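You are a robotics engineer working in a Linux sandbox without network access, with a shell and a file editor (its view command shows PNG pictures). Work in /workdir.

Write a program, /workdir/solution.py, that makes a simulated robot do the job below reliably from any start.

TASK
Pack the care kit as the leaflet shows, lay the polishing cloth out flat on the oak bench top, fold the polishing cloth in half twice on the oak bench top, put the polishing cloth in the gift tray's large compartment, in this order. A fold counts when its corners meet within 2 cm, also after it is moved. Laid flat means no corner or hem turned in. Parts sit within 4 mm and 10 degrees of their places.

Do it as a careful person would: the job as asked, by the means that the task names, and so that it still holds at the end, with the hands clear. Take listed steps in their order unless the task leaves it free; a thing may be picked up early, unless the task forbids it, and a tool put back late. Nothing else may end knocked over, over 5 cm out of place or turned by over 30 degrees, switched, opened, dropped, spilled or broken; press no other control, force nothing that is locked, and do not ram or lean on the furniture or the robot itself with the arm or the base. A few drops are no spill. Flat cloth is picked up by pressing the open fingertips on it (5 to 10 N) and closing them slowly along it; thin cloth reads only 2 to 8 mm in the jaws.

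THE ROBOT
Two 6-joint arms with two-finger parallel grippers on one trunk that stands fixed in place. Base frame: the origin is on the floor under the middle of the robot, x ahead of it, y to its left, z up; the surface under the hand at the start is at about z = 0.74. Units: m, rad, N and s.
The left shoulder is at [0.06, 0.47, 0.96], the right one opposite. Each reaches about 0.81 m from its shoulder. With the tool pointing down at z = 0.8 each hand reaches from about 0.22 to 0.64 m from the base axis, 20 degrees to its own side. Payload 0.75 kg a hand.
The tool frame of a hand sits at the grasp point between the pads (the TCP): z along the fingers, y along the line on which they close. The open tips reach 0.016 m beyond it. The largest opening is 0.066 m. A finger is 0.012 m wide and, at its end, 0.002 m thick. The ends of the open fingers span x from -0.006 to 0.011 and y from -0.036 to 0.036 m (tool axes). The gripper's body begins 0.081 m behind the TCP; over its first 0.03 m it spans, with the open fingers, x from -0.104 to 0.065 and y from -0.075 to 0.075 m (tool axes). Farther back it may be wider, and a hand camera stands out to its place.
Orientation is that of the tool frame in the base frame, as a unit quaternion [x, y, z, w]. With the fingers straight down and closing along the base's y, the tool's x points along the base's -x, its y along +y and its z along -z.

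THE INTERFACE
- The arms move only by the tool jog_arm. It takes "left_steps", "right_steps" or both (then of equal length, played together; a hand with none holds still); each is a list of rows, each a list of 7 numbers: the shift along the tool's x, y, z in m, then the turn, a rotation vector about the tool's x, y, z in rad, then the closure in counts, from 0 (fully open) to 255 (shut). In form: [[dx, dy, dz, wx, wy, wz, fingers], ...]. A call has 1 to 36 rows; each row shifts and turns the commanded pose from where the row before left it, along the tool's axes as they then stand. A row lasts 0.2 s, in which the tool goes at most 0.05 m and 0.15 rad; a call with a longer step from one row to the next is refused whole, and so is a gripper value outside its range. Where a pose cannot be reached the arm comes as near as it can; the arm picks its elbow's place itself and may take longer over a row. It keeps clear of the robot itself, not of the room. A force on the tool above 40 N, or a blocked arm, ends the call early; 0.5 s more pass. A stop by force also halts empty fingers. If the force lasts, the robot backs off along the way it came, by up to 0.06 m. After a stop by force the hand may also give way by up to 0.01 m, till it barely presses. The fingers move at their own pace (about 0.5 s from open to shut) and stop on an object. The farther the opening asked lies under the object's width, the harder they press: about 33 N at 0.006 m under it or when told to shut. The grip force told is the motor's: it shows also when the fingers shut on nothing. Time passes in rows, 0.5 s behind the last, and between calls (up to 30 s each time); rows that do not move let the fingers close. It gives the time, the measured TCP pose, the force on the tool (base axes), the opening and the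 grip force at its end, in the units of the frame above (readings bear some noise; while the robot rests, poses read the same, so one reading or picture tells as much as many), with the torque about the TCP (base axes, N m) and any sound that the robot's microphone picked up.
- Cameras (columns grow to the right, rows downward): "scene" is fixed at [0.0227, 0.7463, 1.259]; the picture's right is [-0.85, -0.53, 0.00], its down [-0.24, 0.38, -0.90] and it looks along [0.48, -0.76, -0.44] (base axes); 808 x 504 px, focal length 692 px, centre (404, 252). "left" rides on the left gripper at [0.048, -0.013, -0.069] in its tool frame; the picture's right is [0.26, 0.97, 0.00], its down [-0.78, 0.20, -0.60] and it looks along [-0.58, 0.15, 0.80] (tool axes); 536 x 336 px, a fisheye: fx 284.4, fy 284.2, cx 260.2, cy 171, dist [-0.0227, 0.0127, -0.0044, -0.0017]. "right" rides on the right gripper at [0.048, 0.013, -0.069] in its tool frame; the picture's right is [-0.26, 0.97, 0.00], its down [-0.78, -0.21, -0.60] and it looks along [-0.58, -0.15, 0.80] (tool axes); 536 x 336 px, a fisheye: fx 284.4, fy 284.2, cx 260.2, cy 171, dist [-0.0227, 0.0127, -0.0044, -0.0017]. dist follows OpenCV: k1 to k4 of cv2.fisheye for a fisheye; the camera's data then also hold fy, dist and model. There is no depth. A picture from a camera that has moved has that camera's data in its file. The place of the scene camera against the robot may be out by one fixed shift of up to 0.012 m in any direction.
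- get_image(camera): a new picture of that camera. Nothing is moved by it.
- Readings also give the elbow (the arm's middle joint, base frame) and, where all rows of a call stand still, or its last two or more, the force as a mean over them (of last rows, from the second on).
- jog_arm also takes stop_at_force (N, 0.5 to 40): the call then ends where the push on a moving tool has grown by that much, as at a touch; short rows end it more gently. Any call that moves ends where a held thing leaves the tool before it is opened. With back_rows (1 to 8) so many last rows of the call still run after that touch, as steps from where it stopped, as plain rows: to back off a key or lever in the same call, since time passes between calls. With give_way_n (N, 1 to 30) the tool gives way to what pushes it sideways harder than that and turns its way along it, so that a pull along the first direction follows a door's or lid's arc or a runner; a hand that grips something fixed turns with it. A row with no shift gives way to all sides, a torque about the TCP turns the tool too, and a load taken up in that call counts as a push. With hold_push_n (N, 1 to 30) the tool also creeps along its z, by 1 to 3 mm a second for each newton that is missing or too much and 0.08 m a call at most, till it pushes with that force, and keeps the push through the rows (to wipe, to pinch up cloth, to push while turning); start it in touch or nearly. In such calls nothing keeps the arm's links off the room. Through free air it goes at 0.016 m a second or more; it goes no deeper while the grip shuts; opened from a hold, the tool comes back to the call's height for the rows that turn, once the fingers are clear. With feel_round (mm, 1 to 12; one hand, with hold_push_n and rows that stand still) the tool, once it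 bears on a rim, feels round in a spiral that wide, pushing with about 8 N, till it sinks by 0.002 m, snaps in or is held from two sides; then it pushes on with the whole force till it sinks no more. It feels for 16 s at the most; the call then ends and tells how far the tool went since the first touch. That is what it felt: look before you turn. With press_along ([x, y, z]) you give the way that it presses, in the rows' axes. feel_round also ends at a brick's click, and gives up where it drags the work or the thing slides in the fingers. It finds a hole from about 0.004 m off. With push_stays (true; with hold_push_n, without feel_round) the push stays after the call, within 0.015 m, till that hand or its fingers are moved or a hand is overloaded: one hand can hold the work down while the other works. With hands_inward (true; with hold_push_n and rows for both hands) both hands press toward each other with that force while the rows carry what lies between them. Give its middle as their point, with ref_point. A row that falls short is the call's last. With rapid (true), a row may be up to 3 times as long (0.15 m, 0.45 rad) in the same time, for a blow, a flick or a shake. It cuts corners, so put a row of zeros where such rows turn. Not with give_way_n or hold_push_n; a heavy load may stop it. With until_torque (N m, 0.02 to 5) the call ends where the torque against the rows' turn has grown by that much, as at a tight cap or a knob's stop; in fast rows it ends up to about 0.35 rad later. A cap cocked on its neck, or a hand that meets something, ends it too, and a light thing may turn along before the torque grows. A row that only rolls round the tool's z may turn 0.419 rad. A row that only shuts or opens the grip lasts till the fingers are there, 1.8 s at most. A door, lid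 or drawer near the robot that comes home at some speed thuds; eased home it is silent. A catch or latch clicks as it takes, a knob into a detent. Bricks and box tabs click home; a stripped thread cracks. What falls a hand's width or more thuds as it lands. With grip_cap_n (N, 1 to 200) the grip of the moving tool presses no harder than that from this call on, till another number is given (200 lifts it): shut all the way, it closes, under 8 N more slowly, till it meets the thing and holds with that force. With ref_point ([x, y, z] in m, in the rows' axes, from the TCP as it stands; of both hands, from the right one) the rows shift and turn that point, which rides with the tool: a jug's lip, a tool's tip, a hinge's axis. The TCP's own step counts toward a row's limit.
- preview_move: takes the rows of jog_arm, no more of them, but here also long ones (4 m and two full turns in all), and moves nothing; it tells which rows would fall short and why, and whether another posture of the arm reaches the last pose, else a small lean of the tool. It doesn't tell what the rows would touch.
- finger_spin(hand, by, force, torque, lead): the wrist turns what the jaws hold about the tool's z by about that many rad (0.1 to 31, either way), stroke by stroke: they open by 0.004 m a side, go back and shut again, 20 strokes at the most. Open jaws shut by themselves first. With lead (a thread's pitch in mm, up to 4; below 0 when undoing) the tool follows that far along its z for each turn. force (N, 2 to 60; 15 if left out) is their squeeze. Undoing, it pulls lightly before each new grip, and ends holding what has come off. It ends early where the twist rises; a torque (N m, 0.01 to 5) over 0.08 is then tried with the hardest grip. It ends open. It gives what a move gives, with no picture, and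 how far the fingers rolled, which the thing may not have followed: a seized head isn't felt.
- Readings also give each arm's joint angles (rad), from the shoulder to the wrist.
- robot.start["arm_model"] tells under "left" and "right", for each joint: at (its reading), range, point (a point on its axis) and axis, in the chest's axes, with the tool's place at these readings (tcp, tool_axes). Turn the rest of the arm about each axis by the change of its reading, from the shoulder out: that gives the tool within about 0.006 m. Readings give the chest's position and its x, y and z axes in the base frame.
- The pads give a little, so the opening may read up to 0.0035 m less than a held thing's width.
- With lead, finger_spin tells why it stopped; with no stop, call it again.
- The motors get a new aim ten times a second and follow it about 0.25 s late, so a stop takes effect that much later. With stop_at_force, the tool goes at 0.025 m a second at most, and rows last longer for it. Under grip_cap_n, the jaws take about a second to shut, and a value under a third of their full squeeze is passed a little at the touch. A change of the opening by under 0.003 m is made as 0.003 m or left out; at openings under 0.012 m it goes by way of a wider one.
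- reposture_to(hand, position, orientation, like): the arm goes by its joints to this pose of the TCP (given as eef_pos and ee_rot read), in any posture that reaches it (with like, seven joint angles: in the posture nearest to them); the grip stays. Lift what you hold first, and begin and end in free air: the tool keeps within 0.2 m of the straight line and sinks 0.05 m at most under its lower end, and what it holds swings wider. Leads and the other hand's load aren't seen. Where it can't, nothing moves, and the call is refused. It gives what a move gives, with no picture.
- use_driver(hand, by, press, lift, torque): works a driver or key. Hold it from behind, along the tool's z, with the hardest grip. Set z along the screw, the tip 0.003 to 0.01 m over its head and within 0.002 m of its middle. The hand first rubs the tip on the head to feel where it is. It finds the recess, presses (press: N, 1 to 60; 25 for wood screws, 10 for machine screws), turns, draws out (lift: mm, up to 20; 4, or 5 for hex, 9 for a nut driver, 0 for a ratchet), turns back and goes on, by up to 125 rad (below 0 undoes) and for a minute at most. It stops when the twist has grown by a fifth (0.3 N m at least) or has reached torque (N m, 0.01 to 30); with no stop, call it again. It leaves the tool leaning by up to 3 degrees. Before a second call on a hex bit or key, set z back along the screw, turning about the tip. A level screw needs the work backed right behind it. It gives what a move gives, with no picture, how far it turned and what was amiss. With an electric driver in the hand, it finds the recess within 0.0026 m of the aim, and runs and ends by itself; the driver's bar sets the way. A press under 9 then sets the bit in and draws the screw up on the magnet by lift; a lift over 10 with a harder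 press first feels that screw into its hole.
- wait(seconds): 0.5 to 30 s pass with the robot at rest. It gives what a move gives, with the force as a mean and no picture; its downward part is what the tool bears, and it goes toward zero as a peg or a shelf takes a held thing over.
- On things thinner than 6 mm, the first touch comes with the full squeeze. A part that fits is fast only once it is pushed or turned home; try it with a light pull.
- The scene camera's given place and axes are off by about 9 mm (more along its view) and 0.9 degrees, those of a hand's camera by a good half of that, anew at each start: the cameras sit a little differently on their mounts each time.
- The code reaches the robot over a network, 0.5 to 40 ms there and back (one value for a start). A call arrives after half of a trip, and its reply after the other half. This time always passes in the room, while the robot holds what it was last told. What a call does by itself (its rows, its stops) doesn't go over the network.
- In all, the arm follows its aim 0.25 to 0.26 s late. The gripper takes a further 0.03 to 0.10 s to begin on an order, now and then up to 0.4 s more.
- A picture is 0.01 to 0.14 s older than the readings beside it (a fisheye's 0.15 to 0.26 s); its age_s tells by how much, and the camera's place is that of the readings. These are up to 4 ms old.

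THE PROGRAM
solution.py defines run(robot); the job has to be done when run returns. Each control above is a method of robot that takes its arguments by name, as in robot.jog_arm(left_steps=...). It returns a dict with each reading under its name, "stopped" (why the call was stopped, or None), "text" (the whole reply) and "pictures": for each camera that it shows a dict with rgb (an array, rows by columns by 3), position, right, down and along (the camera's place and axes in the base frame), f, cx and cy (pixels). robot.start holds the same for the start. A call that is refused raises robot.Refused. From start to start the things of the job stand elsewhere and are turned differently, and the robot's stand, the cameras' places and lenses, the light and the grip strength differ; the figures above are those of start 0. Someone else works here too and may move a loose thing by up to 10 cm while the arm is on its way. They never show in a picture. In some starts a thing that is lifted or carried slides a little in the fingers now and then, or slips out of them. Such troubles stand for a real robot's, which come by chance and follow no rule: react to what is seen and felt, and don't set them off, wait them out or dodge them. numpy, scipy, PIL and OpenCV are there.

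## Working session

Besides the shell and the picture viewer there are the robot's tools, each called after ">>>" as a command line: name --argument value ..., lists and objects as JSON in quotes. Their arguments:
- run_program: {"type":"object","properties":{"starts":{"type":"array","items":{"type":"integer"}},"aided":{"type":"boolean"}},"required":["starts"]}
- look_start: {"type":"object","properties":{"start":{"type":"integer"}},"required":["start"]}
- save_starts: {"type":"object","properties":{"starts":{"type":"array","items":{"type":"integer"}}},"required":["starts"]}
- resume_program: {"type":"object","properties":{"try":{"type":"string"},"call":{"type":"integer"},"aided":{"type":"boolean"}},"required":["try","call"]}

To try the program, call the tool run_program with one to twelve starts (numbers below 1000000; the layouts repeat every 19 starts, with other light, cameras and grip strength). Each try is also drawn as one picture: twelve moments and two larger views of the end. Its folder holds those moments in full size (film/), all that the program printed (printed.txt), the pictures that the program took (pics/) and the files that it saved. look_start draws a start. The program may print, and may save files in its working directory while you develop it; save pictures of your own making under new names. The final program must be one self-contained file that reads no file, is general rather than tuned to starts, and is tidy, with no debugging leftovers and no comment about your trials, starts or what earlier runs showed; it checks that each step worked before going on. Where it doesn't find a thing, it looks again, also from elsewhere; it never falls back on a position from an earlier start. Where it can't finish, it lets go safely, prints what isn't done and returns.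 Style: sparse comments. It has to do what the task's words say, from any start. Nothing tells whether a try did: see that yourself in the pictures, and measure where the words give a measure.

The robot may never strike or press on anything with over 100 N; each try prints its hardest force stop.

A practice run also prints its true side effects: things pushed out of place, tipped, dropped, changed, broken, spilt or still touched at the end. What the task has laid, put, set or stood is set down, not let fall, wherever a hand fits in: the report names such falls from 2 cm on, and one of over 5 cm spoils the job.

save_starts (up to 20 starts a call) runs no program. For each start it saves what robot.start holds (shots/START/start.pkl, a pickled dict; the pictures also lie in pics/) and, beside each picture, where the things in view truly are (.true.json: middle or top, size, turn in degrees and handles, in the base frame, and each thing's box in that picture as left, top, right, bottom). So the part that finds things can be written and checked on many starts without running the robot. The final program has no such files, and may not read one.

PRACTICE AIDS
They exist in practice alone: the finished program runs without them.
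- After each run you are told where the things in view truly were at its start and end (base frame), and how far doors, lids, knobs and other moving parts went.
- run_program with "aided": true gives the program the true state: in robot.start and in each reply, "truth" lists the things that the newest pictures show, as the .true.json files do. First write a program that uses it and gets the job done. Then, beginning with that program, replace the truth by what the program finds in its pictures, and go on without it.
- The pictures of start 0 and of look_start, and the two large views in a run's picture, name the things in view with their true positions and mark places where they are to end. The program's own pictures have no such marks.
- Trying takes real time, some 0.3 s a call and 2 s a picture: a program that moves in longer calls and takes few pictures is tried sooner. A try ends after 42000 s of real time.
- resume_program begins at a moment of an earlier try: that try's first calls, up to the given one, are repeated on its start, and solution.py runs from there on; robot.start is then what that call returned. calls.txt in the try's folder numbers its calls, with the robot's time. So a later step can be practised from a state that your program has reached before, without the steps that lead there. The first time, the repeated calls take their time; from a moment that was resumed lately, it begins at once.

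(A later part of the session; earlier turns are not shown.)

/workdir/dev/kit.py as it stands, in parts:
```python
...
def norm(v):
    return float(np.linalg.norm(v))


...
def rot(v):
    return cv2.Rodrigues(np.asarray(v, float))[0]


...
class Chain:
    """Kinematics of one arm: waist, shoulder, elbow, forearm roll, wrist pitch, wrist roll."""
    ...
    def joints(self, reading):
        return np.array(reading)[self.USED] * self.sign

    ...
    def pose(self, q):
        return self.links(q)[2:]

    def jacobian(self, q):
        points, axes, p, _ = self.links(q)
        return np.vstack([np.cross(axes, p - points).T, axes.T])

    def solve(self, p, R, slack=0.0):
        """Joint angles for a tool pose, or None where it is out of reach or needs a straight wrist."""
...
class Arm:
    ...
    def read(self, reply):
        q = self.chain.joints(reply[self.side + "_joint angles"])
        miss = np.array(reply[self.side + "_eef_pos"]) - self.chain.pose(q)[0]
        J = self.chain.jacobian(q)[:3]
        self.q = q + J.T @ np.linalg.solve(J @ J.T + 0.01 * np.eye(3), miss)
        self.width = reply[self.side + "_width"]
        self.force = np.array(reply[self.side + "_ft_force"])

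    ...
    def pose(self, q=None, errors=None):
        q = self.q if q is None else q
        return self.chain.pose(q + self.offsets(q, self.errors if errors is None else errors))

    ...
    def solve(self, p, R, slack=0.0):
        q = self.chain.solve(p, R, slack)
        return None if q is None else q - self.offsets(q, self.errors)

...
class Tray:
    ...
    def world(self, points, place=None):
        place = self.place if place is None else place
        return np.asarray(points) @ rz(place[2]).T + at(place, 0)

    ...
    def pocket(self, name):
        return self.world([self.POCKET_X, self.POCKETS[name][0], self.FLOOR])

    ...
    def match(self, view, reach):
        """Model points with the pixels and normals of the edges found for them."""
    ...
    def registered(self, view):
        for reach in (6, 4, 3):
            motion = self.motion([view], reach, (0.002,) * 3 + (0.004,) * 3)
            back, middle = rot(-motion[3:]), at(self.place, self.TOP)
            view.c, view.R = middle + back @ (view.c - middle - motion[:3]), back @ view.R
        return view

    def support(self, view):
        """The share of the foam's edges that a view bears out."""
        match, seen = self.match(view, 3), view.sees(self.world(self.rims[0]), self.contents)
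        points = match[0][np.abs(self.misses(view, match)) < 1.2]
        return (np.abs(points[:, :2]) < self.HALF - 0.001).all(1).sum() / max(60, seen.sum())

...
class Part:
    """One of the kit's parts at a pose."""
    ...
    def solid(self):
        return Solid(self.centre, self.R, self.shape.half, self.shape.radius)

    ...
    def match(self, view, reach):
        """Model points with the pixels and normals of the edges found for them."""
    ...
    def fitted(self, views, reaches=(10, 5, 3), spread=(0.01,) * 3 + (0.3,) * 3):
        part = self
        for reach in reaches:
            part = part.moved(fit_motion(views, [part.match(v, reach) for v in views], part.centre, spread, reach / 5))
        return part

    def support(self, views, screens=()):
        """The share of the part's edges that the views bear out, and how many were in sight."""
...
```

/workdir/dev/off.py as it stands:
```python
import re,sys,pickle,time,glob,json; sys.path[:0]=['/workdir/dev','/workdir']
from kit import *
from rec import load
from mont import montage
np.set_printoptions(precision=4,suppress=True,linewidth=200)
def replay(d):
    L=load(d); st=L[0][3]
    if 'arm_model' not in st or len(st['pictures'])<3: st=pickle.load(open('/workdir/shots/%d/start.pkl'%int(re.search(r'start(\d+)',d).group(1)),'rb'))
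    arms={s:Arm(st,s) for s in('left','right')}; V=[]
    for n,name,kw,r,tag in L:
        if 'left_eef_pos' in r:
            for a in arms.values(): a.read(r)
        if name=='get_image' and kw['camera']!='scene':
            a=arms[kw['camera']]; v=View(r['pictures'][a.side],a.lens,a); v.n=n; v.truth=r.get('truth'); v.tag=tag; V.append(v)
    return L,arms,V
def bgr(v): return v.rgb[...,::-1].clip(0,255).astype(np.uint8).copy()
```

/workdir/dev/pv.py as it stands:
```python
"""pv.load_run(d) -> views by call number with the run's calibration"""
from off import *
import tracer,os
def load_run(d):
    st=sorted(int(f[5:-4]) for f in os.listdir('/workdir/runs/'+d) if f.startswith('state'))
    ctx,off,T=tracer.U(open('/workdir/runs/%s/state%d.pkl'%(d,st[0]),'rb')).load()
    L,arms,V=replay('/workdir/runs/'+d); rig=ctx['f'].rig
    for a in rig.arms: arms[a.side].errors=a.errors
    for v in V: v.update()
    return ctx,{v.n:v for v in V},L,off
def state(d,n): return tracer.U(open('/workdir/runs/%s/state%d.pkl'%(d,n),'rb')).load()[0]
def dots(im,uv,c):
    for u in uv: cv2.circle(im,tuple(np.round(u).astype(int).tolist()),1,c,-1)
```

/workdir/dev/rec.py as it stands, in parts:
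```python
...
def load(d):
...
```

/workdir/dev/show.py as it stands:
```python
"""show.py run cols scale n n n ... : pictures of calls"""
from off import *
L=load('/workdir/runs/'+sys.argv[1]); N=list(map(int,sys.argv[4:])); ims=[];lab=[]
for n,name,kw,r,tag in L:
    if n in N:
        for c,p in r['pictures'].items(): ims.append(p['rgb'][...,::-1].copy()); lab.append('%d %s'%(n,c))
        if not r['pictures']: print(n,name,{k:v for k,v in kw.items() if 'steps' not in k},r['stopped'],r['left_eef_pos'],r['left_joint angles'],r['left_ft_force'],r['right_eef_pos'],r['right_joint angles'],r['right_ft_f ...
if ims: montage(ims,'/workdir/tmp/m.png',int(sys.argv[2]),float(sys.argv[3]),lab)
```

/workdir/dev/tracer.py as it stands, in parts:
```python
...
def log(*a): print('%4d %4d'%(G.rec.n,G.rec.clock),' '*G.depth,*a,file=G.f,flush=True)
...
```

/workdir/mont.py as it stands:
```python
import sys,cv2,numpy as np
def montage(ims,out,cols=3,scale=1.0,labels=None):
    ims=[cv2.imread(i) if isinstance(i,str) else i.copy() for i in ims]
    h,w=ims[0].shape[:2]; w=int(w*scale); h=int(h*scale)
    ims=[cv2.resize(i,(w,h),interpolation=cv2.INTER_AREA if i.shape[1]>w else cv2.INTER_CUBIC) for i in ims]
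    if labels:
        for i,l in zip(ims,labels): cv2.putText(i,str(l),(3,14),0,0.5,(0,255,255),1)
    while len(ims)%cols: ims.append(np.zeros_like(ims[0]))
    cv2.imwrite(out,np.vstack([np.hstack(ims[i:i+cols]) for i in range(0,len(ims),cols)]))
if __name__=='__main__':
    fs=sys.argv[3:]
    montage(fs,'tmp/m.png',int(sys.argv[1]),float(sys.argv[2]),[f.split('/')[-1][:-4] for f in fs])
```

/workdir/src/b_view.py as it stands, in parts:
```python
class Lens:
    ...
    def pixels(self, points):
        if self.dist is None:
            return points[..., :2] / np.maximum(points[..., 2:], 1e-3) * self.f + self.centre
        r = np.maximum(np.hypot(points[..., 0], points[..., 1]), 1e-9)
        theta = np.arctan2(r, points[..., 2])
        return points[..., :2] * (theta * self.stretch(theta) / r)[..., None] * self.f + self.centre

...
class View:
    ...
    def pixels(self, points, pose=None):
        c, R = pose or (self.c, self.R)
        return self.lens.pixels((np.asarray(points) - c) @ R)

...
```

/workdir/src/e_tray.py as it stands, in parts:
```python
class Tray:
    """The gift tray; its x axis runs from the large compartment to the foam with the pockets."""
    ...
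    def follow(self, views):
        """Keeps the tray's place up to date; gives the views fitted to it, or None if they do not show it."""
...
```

```bash
cd /workdir; for s in 27 34; do grep -v "  at " runs/049_start$s/log.txt | cut -c1-150 | sed -n 12,34p; echo; done;  grep -v "  at " runs/049_start21/log.txt | grep -E "RAISED|near|stopp|FEEL|find_tray|advance"| cut -c1-150
```

```text
  80  123     plan kind 0 lean 36 slant 34 held [13, 0, 18]
  88  139   take@80   w18.6/66.1 T[403, 287, 70] t2
  90  148    bring@88   w18.6/66.1 T[520, -2, 70] t2
  92  148      miss [-0.6  1.3 34.8] rot [ 0.5  0.1 -0. ] dheld [0. 0. 0.] 0.0 dtray [0. 0. 0.]
  96  156    find_tray@92   w18.6/66.1 T[520, -2, 70] t2
  98  164    bring@96   w18.6/66.1 T[519, -1, 69] t2
 100  164      miss [-1.5  1.7 34.3] rot [0.7 0.3 0. ] dheld [0. 0. 0.] 0.0 dtray [0. 0. 0.]
 104  173    find_tray@100   w18.6/66.1 T[519, -1, 69] t2
 106  180    bring@104   w18.6/66.1 T[520, -2, 70] t2
 108  180      miss [-1.3  1.4 34.8] rot [ 0.3  0.5 -0. ] dheld [0. 0. 0.] 0.0 dtray [0. 0. 0.]
 112  189    find_tray@108   w18.6/66.1 T[520, -1, 70] t2
 114  197    bring@112   w18.6/66.1 T[520, -2, 70] t2
 116  197      miss [-1.   1.4 34.8] rot [0.3 0.5 0. ] dheld [0. 0. 0.] 0.0 dtray [0. 0. 0.]
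 120  206    find_tray@116   w18.6/66.1 T[520, -2, 70] t2
 122  213    bring@120   w18.6/66.1 T[522, -2, 71] t1
 124  213      miss [ 1.2  0.3 35.5] rot [-0.  0.  0.] dheld [0. 0. 0.] 0.0 dtray [0. 0. 0.]
 128  222    find_tray@124   w18.6/66.1 T[522, -2, 71] t1
 130  230    bring@128   w18.6/66.1 T[520, -1, 69] t2
 132  230      miss [-0.3  1.5 33.2] rot [ 0.2  0.3 -0. ] dheld [0. 0. 0.] 0.0 dtray [0. 0. 0.]
 136  238    find_tray@132   w18.6/66.1 T[520, -1, 69] t2
 138  246    bring@136   w18.6/66.1 T[519, -1, 68] t2
 140  246      miss [-1.7  2.6 32.7] rot [0.4 0.8 0. ] dheld [0. 0. 0.] 0.0 dtray [0. 0. 0.]
 144  255    find_tray@140   w18.6/66.1 T[519, -1, 68] t2

  84  128      miss [-1.4  0.1 24.1] rot [ 2.9 -0.5 -0.1] dheld [-1.8 -0.4  0.6] 3.0 dtray [ 0.3 -1.5  1.8]
  90  151      FEEL .0001, 1.0]]
  92  153       near left buffing block 3
  93  155    release@91   w61.0/66.0 T[519, 34, 28] t180
  93  155   insert@73   w61.0/66.0 T[519, 34, 28] t180
  95  155   confirm@93 buffing block  w61.0/66.0 T[519, 34, 28] t180
  95  155  advance@58 buffing block  w61.0/66.0 T[519, 34, 28] t180
 102  166   locate@96 polish stick [436, 288, 41] t0.1 w66.0/66.0 T[433, 285, 40] t0
 102  166     plan kind 0 lean 34 slant 34 held [13, 0, 18]
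 110  181   take@102   w18.5/66.0 T[433, 285, 69] t0
 112  189    bring@110   w18.5/66.0 T[517, -4, 70] t1
 114  189      miss [-0.9  2.3 37. ] rot [ 0.8 -0.   0. ] dheld [0. 0. 0.] 0.0 dtray [0. 0. 0.]
 118  198    find_tray@114   w18.5/66.0 T[517, -4, 70] t1
 120  205    bring@118   w18.5/66.0 T[516, -5, 70] t1
 122  205      miss [-1.8  1.  36.4] rot [ 0.6 -0.1 -0. ] dheld [0. 0. 0.] 0.0 dtray [0. 0. 0.]
 130  220    find_tray@122 RAISED Trouble('the gift tray is nowhere to be seen')
 130  220   insert@110 RAISED Trouble('the gift tray is nowhere to be seen')
 130  220  advance@95 RAISED Trouble('the gift tray is nowhere to be seen')
 135  237    release@133   w30.8/66.0 T[432, 430, 32] t0
 135  237   set_down@131   w30.8/66.0 T[432, 430, 32] t0
 141  247   locate@135 polish stick [435, 433, 32] t0.4 w65.6/66.0 T[432, 430, 32] t0
 141  247     plan kind 0 lean 35 slant 34 held [13, 0, 18]
 149  259   take@141   w18.9/66.0 T[433, 429, 63] t2

  83  136      FEEL .0001, 1.0]]
  93  159      FEEL 1.0]]
 108  185      FEEL 1.0]]
 118  208      FEEL 1.0]]
 131  216      near left tray 1
 133  218       near left tray 1
 133  218       near left buffing block 0
 136  220  advance@40 buffing block  w33.0/66.0 T[513, 56, 28] t0
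 169  268       near left polish stick 0
 172  271  advance@136 polish stick  w30.8/66.0 T[514, 16, 37] t0
 209  319  advance@172 gem wash bottle  w40.8/66.0 T[511, 97, 43] t0
 241  355    find_tray@241   w65.6/66.0 T[404, 240, 32] t0
 301  435   insert@273 RAISED Trouble('the silver dip jar cannot be seen in the hand')
 301  435  advance@209 RAISED Trouble('the silver dip jar cannot be seen in the hand')
 343  492  advance@301 silver dip jar  w54.8/66.0 T[511, 149, 29] t0
 374  529  advance@343 rouge stick  w30.0/66.0 T[512, 195, 37] t0
```

```bash
cd /workdir && sed -n 60,150p src/e_tray.py; python3 dev/show.py 049_start27 3 0.8 91 92 94 96 2>&1 | tail -3
```

```text
            wood += free & is_wood(colours)
            other += free & ~is_tray(colours) & ~is_wood(colours) & (colours.max(-1) < 110)
            seen += free
        blue, other, wood = (m / np.maximum(seen, 1) for m in (blue, other, wood))
        patch, best = Plan((-0.2, -0.2), (0.201, 0.201), plan.cell), (0.0, None)
        for yaw in np.arange(-math.pi, math.pi, math.pi / 36):
            whole = patch.fill(rectangle((0, 0), yaw, cls.HALF))
            foam = whole & (patch.xy @ heading(yaw)[:2] > cls.FOAM_X)
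            ring = patch.fill(rectangle((0, 0), yaw, cls.HALF + 0.02)) & ~whole
            score = sum(cv2.filter2D(image, -1, kernel.astype(np.float32), borderType=cv2.BORDER_CONSTANT)
                        for image, kernel in ((blue - wood, whole & ~foam), (other - wood, foam), (wood - blue, ring)))
            k = np.unravel_index(np.argmax(score), score.shape)
            if score[k] / whole.sum() > best[0]:
                best = score[k] / whole.sum(), (*plan.xy[k], yaw)
        return cls(best[1]) if best[0] > 0.45 else None

    def match(self, view, reach):
        """Model points with the pixels and normals of the edges found for them."""
        turn = rz(self.yaw).T
        points, out = self.outline
        wall_seen = ((self.local(view.c) - points) * out).sum(1) > 0
        points = points + UP * np.where(wall_seen, BENCH_Z, self.TOP)[:, None]
        uv, n = view.normals(self.world(points), np.cross(UP, out) @ turn, out @ turn)
        good, uv = view.find_edges(uv, n, reach, lambda c: c[..., 0], lambda a, b, rise: (
            (rise > 18) & (a[..., 2] > 0.9 * a[..., 0]) & (a[..., 0] < 110) & is_wood(b)))
        found = [(points[good], (uv - 0.35 * n)[good], n[good])]
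        if reach <= 8:
            points, out = self.rims
            uv, n = view.normals(self.world(points), np.cross(UP, out) @ turn, out @ turn)
            deep = np.abs(((uv - view.pixels(self.world(points) - 0.02 * UP)) * n).sum(1)) > 5
            good, uv = view.find_edges(uv, n, reach, lambda c: c[..., 0], lambda a, b, rise: (
                (rise > 5) & (a[..., 0] < 0.78 * b[..., 0]) & (b.max(-1) < 125) & (np.ptp(b, axis=-1) < 18)))
            good &= deep
            found.append((points[good], (uv + 0.2 * n)[good], n[good]))
        return tuple(np.concatenate(column) for column in zip(*found))

    def motion(self, views, reach, spread):
        matches = [(self.world(points), uv, n) for view in views for points, uv, n in [self.match(view, reach)]]
        return fit_motion(views, matches, at(self.place, self.TOP), spread, reach / 5)

    def follow(self, views):
        """Keeps the tray's place up to date; gives the views fitted to it, or None if they do not show it."""
        def guesses():
            yield before, ()
            yield before, (20, 12, 8, 8, 5, 3)
            yield (Tray.find(views) or self).place, (20, 12, 8, 8, 5, 3)
        before = self.place
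        for self.place, reaches in guesses():
            for reach in reaches:
                self.place = self.place + self.motion(views, reach, (0.01, 0.01, 0, 0, 0, 0.03))[[0, 1, 5]]
            fitted = [self.registered(copy.copy(view)) for view in views]
            if any(self.support(a) > 0.4 and norm(a.c - b.c) < 0.007 for a, b in zip(fitted, views)):
                return fitted
        self.place = before
        return None

    def registered(self, view):
        for reach in (6, 4, 3):
            motion = self.motion([view], reach, (0.002,) * 3 + (0.004,) * 3)
            back, middle = rot(-motion[3:]), at(self.place, self.TOP)
            view.c, view.R = middle + back @ (view.c - middle - motion[:3]), back @ view.R
        return view

    def support(self, view):
        """The share of the foam's edges that a view bears out."""
        match, seen = self.match(view, 3), view.sees(self.world(self.rims[0]), self.contents)
        points = match[0][np.abs(self.misses(view, match)) < 1.2]
        return (np.abs(points[:, :2]) < self.HALF - 0.001).all(1).sum() / max(60, seen.sum())

    def misses(self, view, match, place=None, pose=None):
        points, uv, n = match
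        return ((view.pixels(self.world(points, place), pose) - uv) * n).sum(1)


def robust_fit(residuals, count, scale=0.6, rounds=30):
    """Least squares over parameters that are each expected within about one of zero."""
    def weighted(x):
        r = residuals(x) / scale
        return np.concatenate([np.sign(r) * np.sqrt(np.log1p(r * r)), x])
    return least_squares(weighted, np.zeros(count), method="lm", diff_step=1e-4, max_nfev=rounds * count).x


def match_fingers(arm, views):
    """Finds the open fingers in the hand's pictures and sets the camera's mount by them."""
    view = copy.copy(views[0])
    view.rgb = np.median([v.rgb for v in views], 0) if len(views) > 2 else np.max([v.rgb for v in views], 0)
    points, along, out = finger_edges(view.width)
    m, M = arm.nominal_mount
    shifts = np.array(list(itertools.product(np.arange(-0.014, 0.0141, 0.002), repeat=3)))
    uv, n = view.normals(points - shifts[:, None], along, out, (m, M))
    grey = view.rgb.mean(-1).clip(35, 75)
```

View /workdir/tmp/m.png

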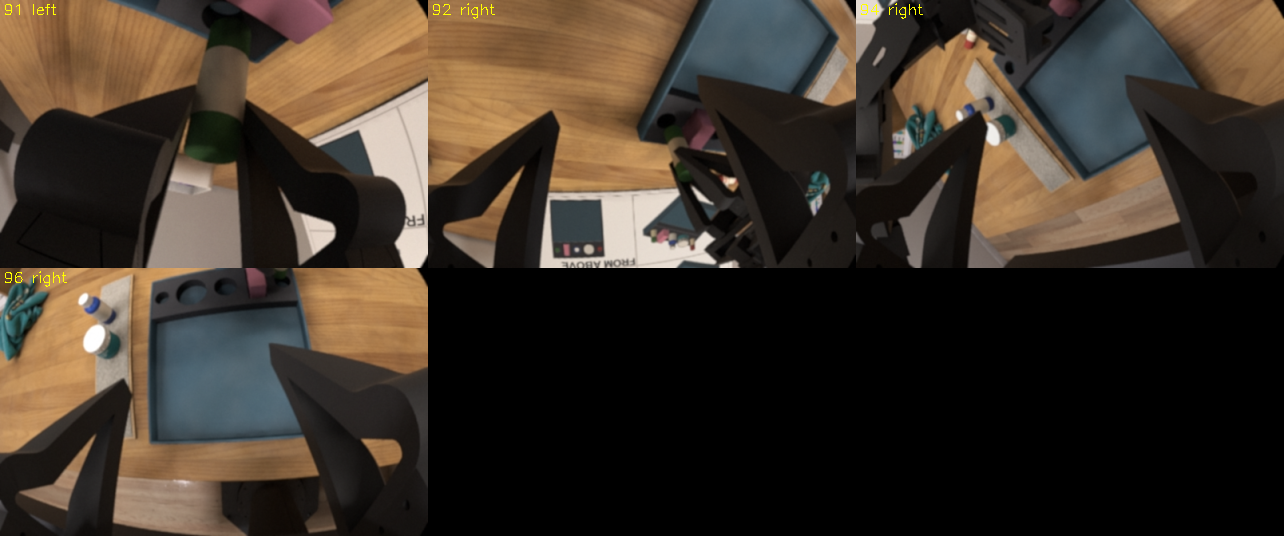

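```bash
cd /workdir && sed -n 1,62p runs/049_start21/log.txt | cut -c1-130; grep -n "silver\|find_tray" runs/049_start21/log.txt | head -3
```

```text
  46   71   locate@40 buffing block [307, 239, 31] t0.9 w66.0/66.0 T[305, 242, 31] t0
  46   71     plan kind 0 lean 52 slant 52 held [15, 0, 14]
  54   85   take@46   w20.8/66.0 T[306, 242, 63] t0
  56   96    bring@54   w20.8/66.0 T[518, 37, 60] t2
  58   96      miss [-1.8  3.2 33.7] rot [1.  3.  1.4] dheld [-0.6 -0.2 -1.3] 2.9 dtray [0. 0. 0.]
  59   97        at [ 0.9  2.5 22. ] [ 2. -2.  4.] insert
  60   98        at [ 0.1  1.5 21.8] [ 10. -12.  -4.] insert
  61   99        at [-1.4 -0.8 20.5] [ 1. -1. -6.] insert
  62   99        at [-0.6  0.1 21.9] [ 4. -4. -7.] insert
  63  100        at [ 0.2  0.  25.8] [ 5. -7. -7.] insert
  65  100      miss [-0.1 -0.2 24.9] rot [ 0.3 -0.7 -0.6] dheld [ 1.  -0.3  0.1] 0.5 dtray [0. 0. 0.]
  66  101        at [-1.1  0.7 24.3] [-2.  3. -4.] insert
  67  102        at [ 0.5 -0.4 26.5] [-6.  7.  1.] insert
  68  102        at [ 0.7 -0.2 25.7] [ 3. -7.  1.] insert
  69  103        at [ 0.3  0.6 24.7] [ 3. -6. -0.] insert
  70  104        at [ 0.9 -0.8 25.5] [-1. -1.  1.] insert
  71  105        at [ 1.2 -1.1 19.7] [-8. 12.  5.] insert
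  73  112        at [-0.4 -2.9 14. ] [-10.  13.  10.] insert
  74  113        at [-2.6  1.  20.9] [ 10. -15.  -9.] insert
  76  113      miss [ 1.6  0.3 20.8] rot [  0.8 -11.9  -2.7] dheld [ 0.9 -0.7 -0.2] 12.5 dtray [0. 0. 0.]
  77  115        at [-0.9 -0.4 23.5] [-12.  16.   3.] insert
  78  115        at [-1.3 -0.1 23. ] [-11.  14.   4.] insert
  79  116        at [ 1.9  0.7 28.2] [-3.  4. -2.] insert
  80  117        at [ 0.1  1.5 22.7] [ 10. -12.  -3.] insert
  81  118        at [-1.   0.4 22.6] [-4.  6. -4.] insert
  82  119        at [ 1.7 -2.8 20. ] [-10.  13.   9.] insert
  83  136      FEEL .0001, 1.0]]
  83  136        at [ 0.7 -2.2 18.3] [-1. -2. 10.] insert
  84  137        at [-3.4  3.9 14. ] [ 10. -14.  -9.] insert
  86  137      miss [ 1.3  1.  15.4] rot [-3.5  3.  -0.6] dheld [-5.  -1.4  2.4] 4.4 dtray [0. 0. 0.]
  87  137        at [-1.9  5.5 16.5] [-3.  7.  3.] insert
  88  138        at [-2.5  2.8 19.8] [-9. 17.  4.] insert
  89  139        at [ 0.1 -0.7 25.7] [-11.  18.   4.] insert
  90  140        at [-0.7  0.5 22.7] [  9. -15.  -3.] insert
  91  140        at [-1.2 -0.2 21. ] [ 11. -18.  -5.] insert
  92  142        at [ 1.4 -3.  21.1] [-11.  14.   8.] insert
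  93  159      FEEL 1.0]]
  93  159        at [ 6.3 -5.1 20. ] [ 4. -7.  8.] insert
  94  160        at [-6.5  4.1 19.2] [  8. -12.  -6.] insert
  96  160      miss [-5.1 -1.1 22.1] rot [2.5 3.6 0.8] dheld [-0.7  2.3 -3. ] 2.8 dtray [-4.6  6.3 18.9]
  97  161        at [-5.9  0.8 22.6] [  9. -16.  -3.] insert
  98  162        at [-1.3  1.3 22.9] [-9. 11.  5.] insert
  99  162        at [ 0.   0.  23.3] [-10.  14.   4.] insert
 101  162      miss [-0.5  0.5 21.5] rot [ 0.1 -0.4  0. ] dheld [1.8 0.4 0.7] 0.5 dtray [0. 0. 0.]
 102  163        at [-0.2 -0.5 22.8] [-8. 10.  0.] insert
 103  164        at [ 0.7  0.3 23.3] [-4.  5. -3.] insert
 104  165        at [-0.2  2.5 21. ] [ 10. -13.  -6.] insert
 105  165        at [-1.3  2.  20.9] [-1.  2. -5.] insert
 106  166        at [ 0.7  0.4 23.4] [ 4. -6. -7.] insert
 107  167        at [ 2.2 -3.5 21.3] [-10.  14.   6.] insert
 108  185      FEEL 1.0]]
 108  185        at [ 4.8 -3.9 19.7] [-10.  11.  11.] insert
 109  186        at [-1.6  7.3 18.5] [-3.  4. -4.] insert
 111  186      miss [-0.1  1.8 19.7] rot [ 1.4  2.6 -0.3] dheld [-2.5 -5.5  0.3] 1.6 dtray [0. 0. 0.]
 112  186        at [-1.5  9.9 11.7] [  9. -15.  -6.] insert
 113  187        at [-0.5  3.5 18.6] [ 12. -15.  -8.] insert
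 114  188        at [-0.5 -1.4 25.6] [-0.  2. -8.] insert
 115  189        at [-1.4  0.6 23.7] [ 4. -8. -1.] insert
 116  189        at [ 1.  -3.4 28.3] [-8. 11.  2.] insert
 117  191        at [ 1.5 -3.6 21.6] [-10.  13.   5.] insert
 118  208      FEEL 1.0]]
 118  208        at [ 3.1 -4.8 20.7] [ 0.  1. 10.] insert
123: 241  355    find_tray@241   w65.6/66.0 T[404, 240, 32] t0
124: 265  402   locate@212 silver dip jar [406, 238, 34] t0.8 w65.6/66.0 T[404, 240, 32] t0
147: 301  435   insert@273 RAISED Trouble('the silver dip jar cannot be seen in the hand')
```

```bash
cd /workdir/dev && cat rec.py off.py | head -70; cat lag.py | head -30
```

```text
import pickle,time,cv2,numpy as np
class Rec:
    """dev proxy: logs every call"""
    def __init__(s,robot):
        s.r=robot; s.start=robot.start; s.Refused=robot.Refused; s.n=0; s.clock=0; s.tag=''
        s.f=open('log.pkl','wb'); s.dump('start',{},robot.start); s.truth=robot.start.get('truth'); s.t0=time.time()
    def dump(s,name,kw,r):
        r=dict(r); r['pictures']={c:{**p,'rgb':cv2.imencode('.png',np.asarray(p['rgb']),[cv2.IMWRITE_PNG_COMPRESSION,1])[1]} for c,p in r.get('pictures',{}).items()}
        pickle.dump((s.n,name,kw,r,s.tag),s.f); s.f.flush()
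    def __getattr__(s,name):
        fn=getattr(s.r,name)
        def call(**kw):
            s.n+=1
            r=fn(**kw)
            if r.get('truth'): s.truth=r['truth']
            if 'clock' in r: s.clock=r['clock']; s.last=r
            s.dump(name,kw,r); return r
        return call
def load(d):
    out=[]
    with open(d+'/log.pkl','rb') as f:
        while True:
            try: x=pickle.load(f)
            except Exception: break
            for p in x[3]['pictures'].values(): p['rgb']=cv2.imdecode(p['rgb'],1)
            out.append(x)
    return out
import re,sys,pickle,time,glob,json; sys.path[:0]=['/workdir/dev','/workdir']
from kit import *
from rec import load
from mont import montage
np.set_printoptions(precision=4,suppress=True,linewidth=200)
def replay(d):
    L=load(d); st=L[0][3]
    if 'arm_model' not in st or len(st['pictures'])<3: st=pickle.load(open('/workdir/shots/%d/start.pkl'%int(re.search(r'start(\d+)',d).group(1)),'rb'))
    arms={s:Arm(st,s) for s in('left','right')}; V=[]
    for n,name,kw,r,tag in L:
        if 'left_eef_pos' in r:
            for a in arms.values(): a.read(r)
        if name=='get_image' and kw['camera']!='scene':
            a=arms[kw['camera']]; v=View(r['pictures'][a.side],a.lens,a); v.n=n; v.truth=r.get('truth'); v.tag=tag; V.append(v)
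    return L,arms,V
def bgr(v): return v.rgb[...,::-1].clip(0,255).astype(np.uint8).copy()
import sys; sys.path[:0]=['/workdir/src','/workdir/dev']
from a_geom import *
from rec import load
np.set_printoptions(precision=4,suppress=True,linewidth=200)
for d in ['runs/004_start9','runs/004_start3']:
    L=load(d); st=L[0][3]
    for s in('left','right'):
        ch=Chain(st['arm_model'][s],np.array(st['chest position']))
        prev=ch.joints(st[s+'_joint angles']); D=[];C=[];Q=[];T=[]
        for n,name,kw,r,tag in L:
            if name=='jog_arm' and tag and tag[0]==s:
                q=ch.joints(r[s+'_joint angles']); D.append(q-prev); C.append(ch.pose(tag[1])); Q.append(q); prev=q
                T.append(ch.jacobian(q).T@np.r_[r[s+'_ft_force'],r[s+'_ft_torque']])
                if r['stopped']: print(r['stopped'])
                for k in r:
                    if 'short' in k: print(k,r[k])
        D,Q,T=map(np.array,(D,Q,T))
        def err(x):
            return np.array([q-ch.solve(rot(x[3:6])@(p-C[0][0])+C[0][0]+x[:3],rot(x[3:6])@R,q,-0.002) for q,(p,R) in zip(Q,C)])
        def res(x): return (err(x)-T*x[6:12]).ravel()
        x=least_squares(res,np.zeros(12)).x
        print(d,s,x, res(x).reshape(-1,6).std(0))
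        E=err(x)
        if d.endswith('9') and s=='left': print(np.c_[D.round(2),(E*1000).round(0),T.round(2)])
        for j in range(6):
            m=np.abs(D[:,j])>0.004
            A=np.c_[np.ones(m.sum()),-np.sign(D[m,j])]; y=np.linalg.lstsq(A,E[m,j],rcond=None)[0]
            print('  ',j,y,np.std(A@y-E[m,j]).round(4),end='')
        print()
```

```bash
cd /workdir/dev && cat > lag2.py <<'E'
from off import *
def lite(d):
    out=[]
    with open(d+'/log.pkl','rb') as f:
        while True:
            try: x=pickle.load(f)
            except Exception: break
            if x[0]: x[3]['pictures']={}
            out.append(x)
    return out
for d in sorted(glob.glob('/workdir/runs/049_*')):
    L=lite(d); st=L[0][3]; s='left'; ch=Chain(st['arm_model'][s],np.array(st['chest position']))
    prev=None; X=[];Y=[];T=[]
    for n,name,kw,r,tag in L[1:]:
        if name!='jog_arm': continue
        q=ch.joints(r[s+'_joint angles']); J=ch.jacobian(q); t=J.T@np.r_[r[s+'_ft_force'],r[s+'_ft_torque']]
        if prev and s+'_steps' in kw and not r['stopped'] and len(kw)==1 and prev[2]:
            p,R=ch.pose(prev[0]); p0=p.copy()
            for row in kw[s+'_steps']: p=p+R@np.array(row[:3]); R=R@rot(row[3:6])
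            if norm(p-p0)<.02 and ch.solve(p,R) is not None:
                X.append(t-prev[1]); Y.append(ch.solve(p,R)-q)
            elif r[s+'_width']>.06: T.append(np.where(np.abs(q-prev[0])>.1,t*np.sign(q-prev[0]),np.nan))
        prev=q,t,not r['stopped'] and 'hold_push_n' not in kw
    X,Y,T=map(np.array,(X,Y,T)); k=(X*Y).sum(0)/(X*X).sum(0)
    print(d[-2:],len(X),'1/kp',(k*1000).round(2),'res',((Y-X*k).std(0)*1000).round(1),'of',(Y.std(0)*1000).round(1),'\n    fric',np.nanmedian(T,0).round(2),'mad',np.nanmedian(np.abs(T-np.nanmedian(T,0)),0).round(2),'lag',(np.nanmedian(T,0)*k*1000).round(1))
E
python3 lag2.py
```

```text
19 81 1/kp [ -0.46  -0.41  -1.39  -1.6    0.54 -12.94] res [ 2.4 12.5  4.7  3.5  5.2  4.6] of [ 2.4 12.5  7.2  3.5  5.4  4.6] 
    fric [-0.24  0.11 -3.8   0.15  2.56 -0.  ] mad [0.49 0.7  0.64 0.25 0.6  0.02] lag [ 0.1 -0.   5.3 -0.2  1.4  0.1]
21 115 1/kp [-0.36 -0.58 -2.09  1.53  0.83  6.59] res [ 2.2 13.8  4.6  4.8  6.3  4.9] of [ 2.3 13.8  9.2  4.9  6.6  4.9] 
    fric [-0.1   0.05 -3.34  0.07  1.57 -0.02] mad [0.49 0.39 0.53 0.25 1.64 0.03] lag [ 0.  -0.   7.   0.1  1.3 -0.1]
27 161 1/kp [ 0.04 -1.12 -1.29 -1.09 -0.01 -4.53] res [ 1.9 11.4  5.9  4.4  5.   4.6] of [ 1.9 11.6  7.9  4.4  5.   4.6] 
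    fric [-0.16 -0.03 -4.08  0.09  2.59 -0.01] mad [0.91 0.58 0.54 0.27 0.28 0.02] lag [-0.   0.   5.3 -0.1 -0.   0. ]
32 211 1/kp [-0.24 -0.65 -1.41 -2.36 -0.03  9.66] res [ 2.4 12.4  6.2  4.4  5.7  5.3] of [ 2.4 12.5  8.4  4.5  5.7  5.3] 
    fric [-0.11 -0.07 -3.93  0.2   1.89 -0.02] mad [0.4  0.65 0.49 0.28 1.03 0.02] lag [ 0.   0.   5.5 -0.5 -0.1 -0.2]
34 135 1/kp [-0.52 -1.01 -1.31 -4.44  0.15 17.68] res [ 2.1 10.6  6.6  4.1  6.2  4.8] of [ 2.1 10.8  8.   4.3  6.2  4.9] 
    fric [-0.36 -0.08 -3.47 -0.    2.23 -0.03] mad [0.78 0.33 0.41 0.31 0.46 0.02] lag [ 0.2  0.1  4.6  0.   0.3 -0.5]
35 151 1/kp [ 0.24  0.03 -1.38  1.34  0.05  4.57] res [ 1.7 10.   5.1  4.5  4.8  4.7] of [ 1.7 10.   7.4  4.6  4.8  4.7] 
    fric [ 0.08  0.08 -4.28  0.22  2.57 -0.01] mad [0.57 0.85 0.56 0.27 1.05 0.03] lag [ 0.   0.   5.9  0.3  0.1 -0.1]
```

```bash
cd /workdir/dev && cat > lag3.py <<'E'
from off import *
exec(open('lag2.py').read().split('for d in')[0])
for d in sorted(glob.glob('/workdir/runs/049_*')):
    L=lite(d); st=L[0][3]; s='left'; ch=Chain(st['arm_model'][s],np.array(st['chest position']))
    prev=None; last=np.zeros(6); acc=np.zeros(6); REV=[[] for _ in range(6)]; SAME=[[] for _ in range(6)]
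    for n,name,kw,r,tag in L[1:]:
        if name!='jog_arm' or s+'_steps' not in kw: continue
        q=ch.joints(r[s+'_joint angles'])
        if prev:
            p,R=ch.pose(prev[0]); p0=p.copy(); dq=q-prev[0]
            for row in kw[s+'_steps']: p=p+R@np.array(row[:3]); R=R@rot(row[3:6])
            if not r['stopped'] and len(kw)==1 and prev[1] and norm(p-p0)<.04 and ch.solve(p,R) is not None and tag in('insert','take'):
                y=ch.solve(p,R)-q; acc+=y
                if d.endswith('21') and 48<n<72: print(n,len(kw[s+'_steps']),((y+dq)*1000).round(),(dq*1000).round())
                for j in range(6):
                    if abs(dq[j])>.0025:
                        if last[j]: (SAME if last[j]==np.sign(dq[j]) else REV)[j].append(acc[j]*np.sign(dq[j])*500)
                        acc[j]=0; last[j]=np.sign(dq[j])
            else: last[:]=0; acc[:]=0
        prev=q,not r['stopped'] and 'hold_push_n' not in kw
    print(d[-2:],'rev',' '.join('%.1f±%.1f'%(np.median(x),np.median(np.abs(x-np.median(x)))) for x in REV),'| same',' '.join('%.1f±%.1f'%(np.median(x),np.median(np.abs(x-np.median(x)))) for x in SAME))
E
python3 lag3.py
```

```text
19 rev 2.1±0.3 24.8±2.2 5.0±2.1 0.9±0.9 2.6±1.6 -0.0±3.0 | same -0.5±0.7 -0.2±0.8 -0.5±1.3 -1.1±1.2 -0.1±1.4 -1.2±1.5
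49 2 [-66.  52. -24. -90. -35.  49.] [-68.  44.  -7. -96. -42.  57.]
50 3 [-59.  57. -15. -82. -18.  41.] [-56.  59. -16. -82. -14.  42.]
51 1 [-23.  20.  -7. -33.  -7.  17.] [-23.  19.  -7. -33.  -7.  18.]
52 5 [-0.  0. -0. -0.  0.  0.] [-2.  5. -1. -2.  0.  3.]
53 1 [ 0.  0.  0.  0. -0.  0.] [0. 0. 0. 0. 0. 0.]
54 5 [   1. -150.   27.   87.   14. -136.] [   0. -122.   14.   84.    7. -134.]
59 3 [  -6.   21.   41.  134.  -34. -129.] [  -3.   19.   40.  129.  -35. -122.]
60 1 [ -3. -35.   1.   4.  -2.  -8.] [-4.  0.  2.  9.  0. -7.]
61 1 [ -0.  -5. -13.  -9.  -2.  -1.] [ 0.  0.  0. -9. -9. -7.]
62 1 [ 0. -5. -1.  6. 14.  6.] [ 0. -1.  0.  4.  7. -2.]
63 1 [ 0. -4. -0. -1.  1. 12.] [-1. -4.  0.  5.  5.  2.]
66 1 [  4.   9. -11. -23.   8.   9.] [  0.   0.  -6. -18.   4.  18.]
67 1 [ 2. 20. -6. -7. -9. -3.] [  3.   0. -10. -14.   2.   3.]
68 1 [-0.  1. 18. 10. -4. -6.] [ 0.  0.  3.  4. -4. -3.]
69 1 [-4.  1.  2.  3.  0. -3.] [0. 0. 4. 2. 0. 0.]
70 1 [ -1.   1. -12.   1.   0.  -3.] [ 0.  0.  0.  7. -5. -9.]
71 3 [ -0.  25.  -6.  17.  -6. -27.] [  0.  12.  -2.  19.  -4. -26.]
21 rev 2.4±0.4 20.2±2.9 5.8±1.2 1.2±1.4 3.6±1.0 -0.0±1.6 | same -0.2±1.0 -0.0±1.0 -1.8±1.8 -1.4±1.3 -0.8±1.9 -0.6±1.2
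27 rev 1.5±0.4 21.1±2.5 5.8±1.3 0.5±1.8 3.5±1.7 -0.2±2.1 | same -0.3±1.2 -0.6±0.9 -1.3±1.2 -0.9±1.8 -1.4±1.6 -1.4±1.6
32 rev 1.9±0.3 20.7±2.2 6.4±1.3 0.7±1.4 1.8±1.3 -0.1±1.5 | same -1.0±0.8 -0.9±1.1 -2.2±1.9 -1.4±1.5 -1.7±1.3 -1.7±2.0
34 rev 3.0±0.2 20.3±1.4 5.1±1.4 1.4±1.1 1.2±1.7 0.4±2.2 | same -0.5±1.0 -0.5±1.0 -0.9±0.8 -1.0±1.0 -1.1±1.6 -1.3±1.6
35 rev 3.9±0.6 22.9±0.5 5.4±1.4 1.4±1.0 2.4±1.1 -0.2±1.8 | same -0.2±0.8 -0.4±0.8 -1.6±1.4 -0.6±1.5 -1.1±1.4 -1.1±1.9
```

```bash
cd /workdir && grep -n "settle" src/*.py | cut -c1-80; sed -n 120,150p runs/049_start21/log.txt | cut -c1-130; python3 dev/show.py 049_start21 3 0.8 276 277 300 301 2>&1 | tail -3
```

```text
src/d_rig.py:69:    def settle(self, arm, point=TIPS, within=0.0007, tries=4):
src/i_packer.py:163:        rig.settle(arm, within=0.001, tries=2)
src/i_packer.py:222:            self.rig.settle(arm, foot)
 209  319   confirm@207 gem wash bottle  w40.8/66.0 T[511, 97, 43] t0
 209  319  advance@172 gem wash bottle  w40.8/66.0 T[511, 97, 43] t0
 212  326   release@210   w52.6/66.0 T[404, 240, 32] t0
 241  355    find_tray@241   w65.6/66.0 T[404, 240, 32] t0
 265  402   locate@212 silver dip jar [406, 238, 34] t0.8 w65.6/66.0 T[404, 240, 32] t0
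 265  402     plan kind 0 lean 9 slant 9 held [6, 0, 21]
 273  416   take@265   w42.8/66.0 T[401, 241, 60] t1
 275  423    bring@273   w42.8/66.0 T[509, 151, 63] t2
 277  423      miss [-1.7  3.9 33.9] rot [0.5 1.9 0. ] dheld [-0.2  2.3  1.5] 1.3 dtray [0. 0. 0.]
 278  424        at [ 1.3 -0.2 24.1] [ 3. -1.  4.] insert
 279  425        at [-1.5  0.1 20.9] [ 15. -10.  -3.] insert
 280  426        at [-1.   0.8 22.8] [-1.  1. -8.] insert
 281  427        at [-0.2 -0.  23.7] [ 17. -12.  -4.] insert
 283  427      miss [ 1.4  2.1 22.1] rot [ 0.8 -0.  -0. ] dheld [1.  2.2 1.5] 0.7 dtray [0. 0. 0.]
 284  428        at [ 1.4  0.1 25.1] [ 15. -11.  -5.] insert
 285  428        at [-0.5 -0.5 24.4] [ 3. -3. -0.] insert
 287  428      miss [-5.2 -3.3 27.2] rot [ 0.2  1.4 -0. ] dheld [-0.9 -5.  -2.8] 1.5 dtray [0. 0. 0.]
 288  429        at [-1.2 -0.6 24.2] [ 16. -12.  -4.] insert
 289  430        at [ 1.2 -0.1 26.4] [-11.   7.  -1.] insert
 290  431        at [-0.5  0.8 24.6] [ 6. -4.  3.] insert
 291  432        at [ 0.2  0.4 25.5] [-10.   8.  -2.] insert
 293  432      miss [ 0.5  4.3 23.4] rot [ 0.8  2.1 -0. ] dheld [2.8 2.8 1.7] 2.2 dtray [0. 0. 0.]
 294  433        at [ 0.4  0.2 22.8] [ 16. -10.  -5.] insert
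 295  433        at [ 0.2 -0.2 25.1] [ 17. -12.  -5.] insert
 297  433      miss [-0.3 -3.9 26.7] rot [-0.8 -1.2  0. ] dheld [-2.7 -2.5 -1.2] 1.3 dtray [0. 0. 0.]
 298  434        at [ 1.4 -2.8 30.2] [-14.  10.   0.] insert
 299  435        at [-0.2  0.5 24.3] [-14.  10.   0.] insert
 301  435   insert@273 RAISED Trouble('the silver dip jar cannot be seen in the hand')
 301  435  advance@209 RAISED Trouble('the silver dip jar cannot be seen in the hand')
 306  449    release@304   w55.2/66.0 T[474, 430, 24] t0
 306  449   set_down@302   w55.2/66.0 T[474, 430, 24] t0
```

View /workdir/tmp/m.png

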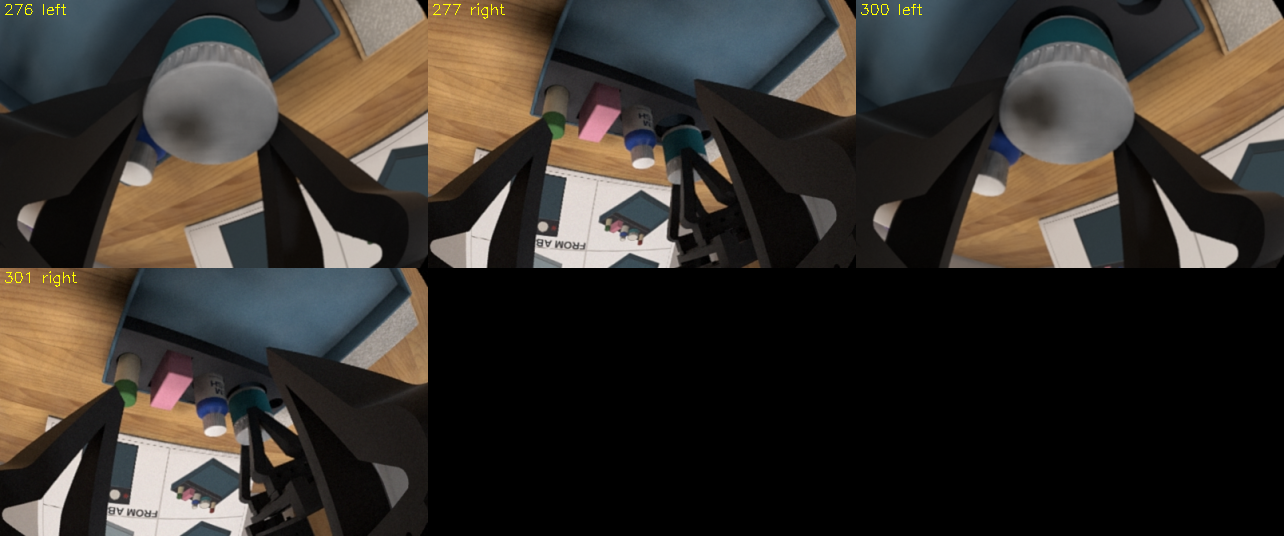

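```bash
cd /workdir/dev && sed -n 143,160p ../src/b_view.py; cat > a.py <<'E'
from pv import *
ctx,V,L,off=load_run('049_start21'); c=state('049_start21',301); pk=c['pk']; tray=pk.tray
print(tray.place,off,[t['centre'] for t in V[277].truth if t['name']=='gift tray'], state('049_start21',209)['pk'].tray.place)
ims=[]
for n in (276,282,286,292,296,300):
    s=''
    for v in (V[n],V[n+1]):
        a=tray.registered(copy.copy(v)); pk_=tray.pocket('silver dip jar')+.03*UP
        s+=' | %s %.2f n%d'%(((a.c+a.R@v.R.T@(pk_-v.c)-pk_)*1000).round(1),tray.support(a),len(tray.match(a,3)[0]))
        if n in(282,):
            im=cv2.resize(bgr(v),None,fx=1.3,fy=1.3); im=(255*(im/255)**.6).astype(np.uint8); m=tray.match(a,3); dots(im,a.pixels(tray.world(tray.rims[0]))*1.3,(0,0,255)); dots(im,m[1]*1.3,(0,255,0)); ims.append(im)
    print(n,s)
cv2.imwrite('/workdir/tmp/m.png',np.hstack(ims))
E
python3 a.py
```

```text
def fit_motion(views, matches, about, spread, scale):
    """The shift and the turn about a place that best bring model points onto the edges found for them."""
    slopes, misses = [], []
    for view, (points, uv, n) in zip(views, matches):
        here = view.pixels(points)
        slope = np.column_stack([((view.pixels(points + step) - here) * n).sum(1) / 1e-4 for step in 1e-4 * np.eye(3)])
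        slopes.append(np.hstack([slope, np.cross(points - about, slope)]) * spread)
        misses.append(((uv - here) * n).sum(1))
    J, r, x = np.vstack(slopes), np.concatenate(misses), np.zeros(6)
    for widen in (4, 3, 2, 1.5, 1, 1, 1):
        weighted = J.T / ((widen * scale) ** 2 + (r - J @ x) ** 2)
        x = np.linalg.solve(weighted @ J + np.eye(6), weighted @ r)
    return x * spread


class Plan:
    """A grid over part of the bench, to lay pictures out on."""
[0.4274 0.0976 0.0161] [0. 0. 0.] [[0.424, 0.103, 0.753]] [0.4274 0.0976 0.0161]
276  | [-0.5 -0.7  2.5] 0.15 n20 | [ 1.  -2.6 -0.3] 0.48 n69
282  | [0.4 1.5 0.6] 0.15 n18 | [ 0.5 -2.9  0.1] 0.43 n66
286  | [ 1.4 -2.9 -0.6] 0.23 n26 | [ 0.6 -2.7  0. ] 0.40 n62
292  | [ 2.2  0.8 -2.6] 0.07 n16 | [ 0.7 -3.   0.1] 0.41 n61
296  | [ 1.6 -2.9 -1.1] 0.20 n19 | [ 1.  -2.8 -0.1] 0.49 n70
300  | [1.6 1.3 0.6] 0.05 n13 | [ 1.1 -2.6 -0.2] 0.46 n67
```

View /workdir/tmp/m.png

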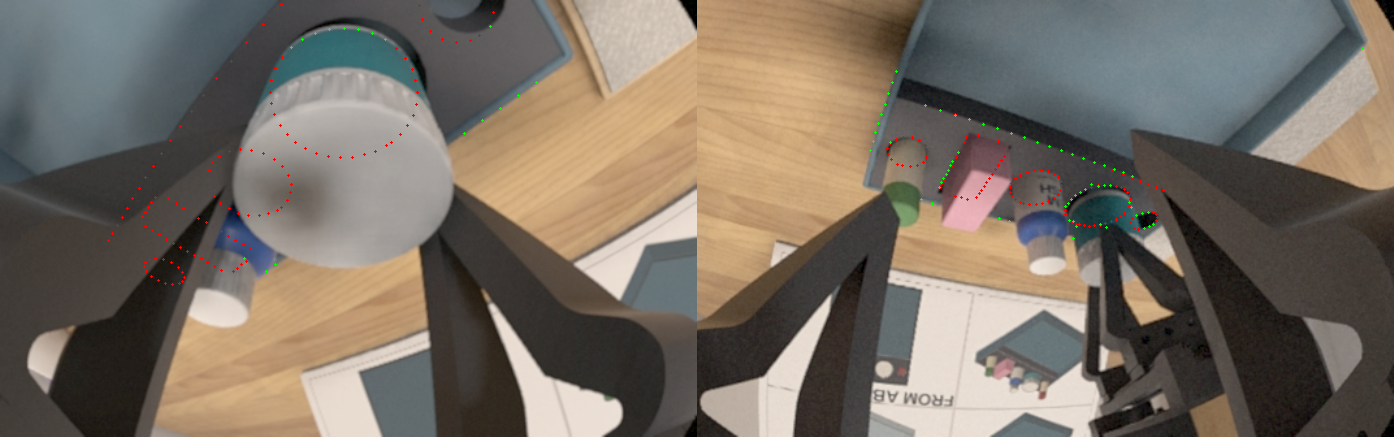

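```bash
cd /workdir/dev && sed -n 1,12p ../src/e_tray.py; cat > w1.py <<'E'
from pv import *
E=[]
for d in sys.argv[1:]:
    ctx,V,L,off=load_run(d); pk=ctx['pk']; tray=pk.tray; arm=pk.arm; T={}; out={}; cnt={}
    for n in sorted(V):
        for t in V[n].truth or []: T[t['name']]=t
        if not(V[n].tag=='insert' and V[n].arm.side=='right' and n-1 in V and V[n-1].tag=='insert'): continue
        tt=T['gift tray']; tr=Tray((*tt['centre'][:2],math.radians(tt['turn']+90)))
        name=max(SHAPES,key=lambda k:(T[k]['centre'][2]-SHAPES[k].half[2])*(norm((T[k]['centre']-tr.pocket(k))[:2])<.03))
        cnt[name]=cnt.get(name,0)+1
        if cnt[name]>4: continue
        tray.contents=[Part(k,np.array(T[k]['centre'])+off,np.eye(3)).solid() for k in SHAPES if k!=name]
        place=tray.place.copy()
        if norm(tray.place[:2]-tr.place[:2]-off[:2])>.006: tray.place=tr.place+off*[1,1,0]+[.002,-.002,0]
        views=tray.follow([V[n-1],V[n]])
        if not views: out.setdefault(name,[]).append('none'); continue
        part=Part(name,np.array(T[name]['centre'])+off,rz(tray.yaw)).fitted(views,(14,10,5,3))
        e=(part.centre-tray.pocket(name))-(T[name]['centre']-tr.pocket(name)); E.append(e)
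        out.setdefault(name,[]).append('%s %d/%d/%d'%(str((e*1000).round().astype(int).tolist()).replace(' ',''),*[100*tray.support(v) for v in views],100*part.support(views)[0]))
    for k,v in out.items(): print(d[-2:],k[:3],' '.join(v))
print(np.mean(E,0)*1000,np.std(E,0)*1000)
E
python3 - <<'E'
import pickle
f=open('/workdir/runs/049_start19/log.pkl','rb'); x=pickle.load(f); print([t for t in x[3]['truth'] if t['name']=='gift tray'])
E
```

```text
class Tray:
    """The gift tray; its x axis runs from the large compartment to the foam with the pockets."""
    HALF = np.array([0.127, 0.11])
    TOP, FLOOR = BENCH_Z + 0.026, BENCH_Z + 0.0055
    FOAM_X, POCKET_X, PLAY = 0.0543, 0.089, 0.0015
    POCKETS = {"rouge stick": (0.0905, 0.01), "silver dip jar": (0.0445, 0.022), "gem wash bottle": (-0.0065, 0.015),
               "buffing block": (-0.05, None), "polish stick": (-0.0895, 0.01)}

    def __init__(self, place):
        self.place, self.contents = np.array(place, float), []
[{'name': 'gift tray', 'centre': [0.43, 0.085, 0.753], 'size': [0.22, 0.254, 0.026], 'yaw': -90.0, 'tilt': 0, 'foot_top_z': [0.74, 0.766]}]
```

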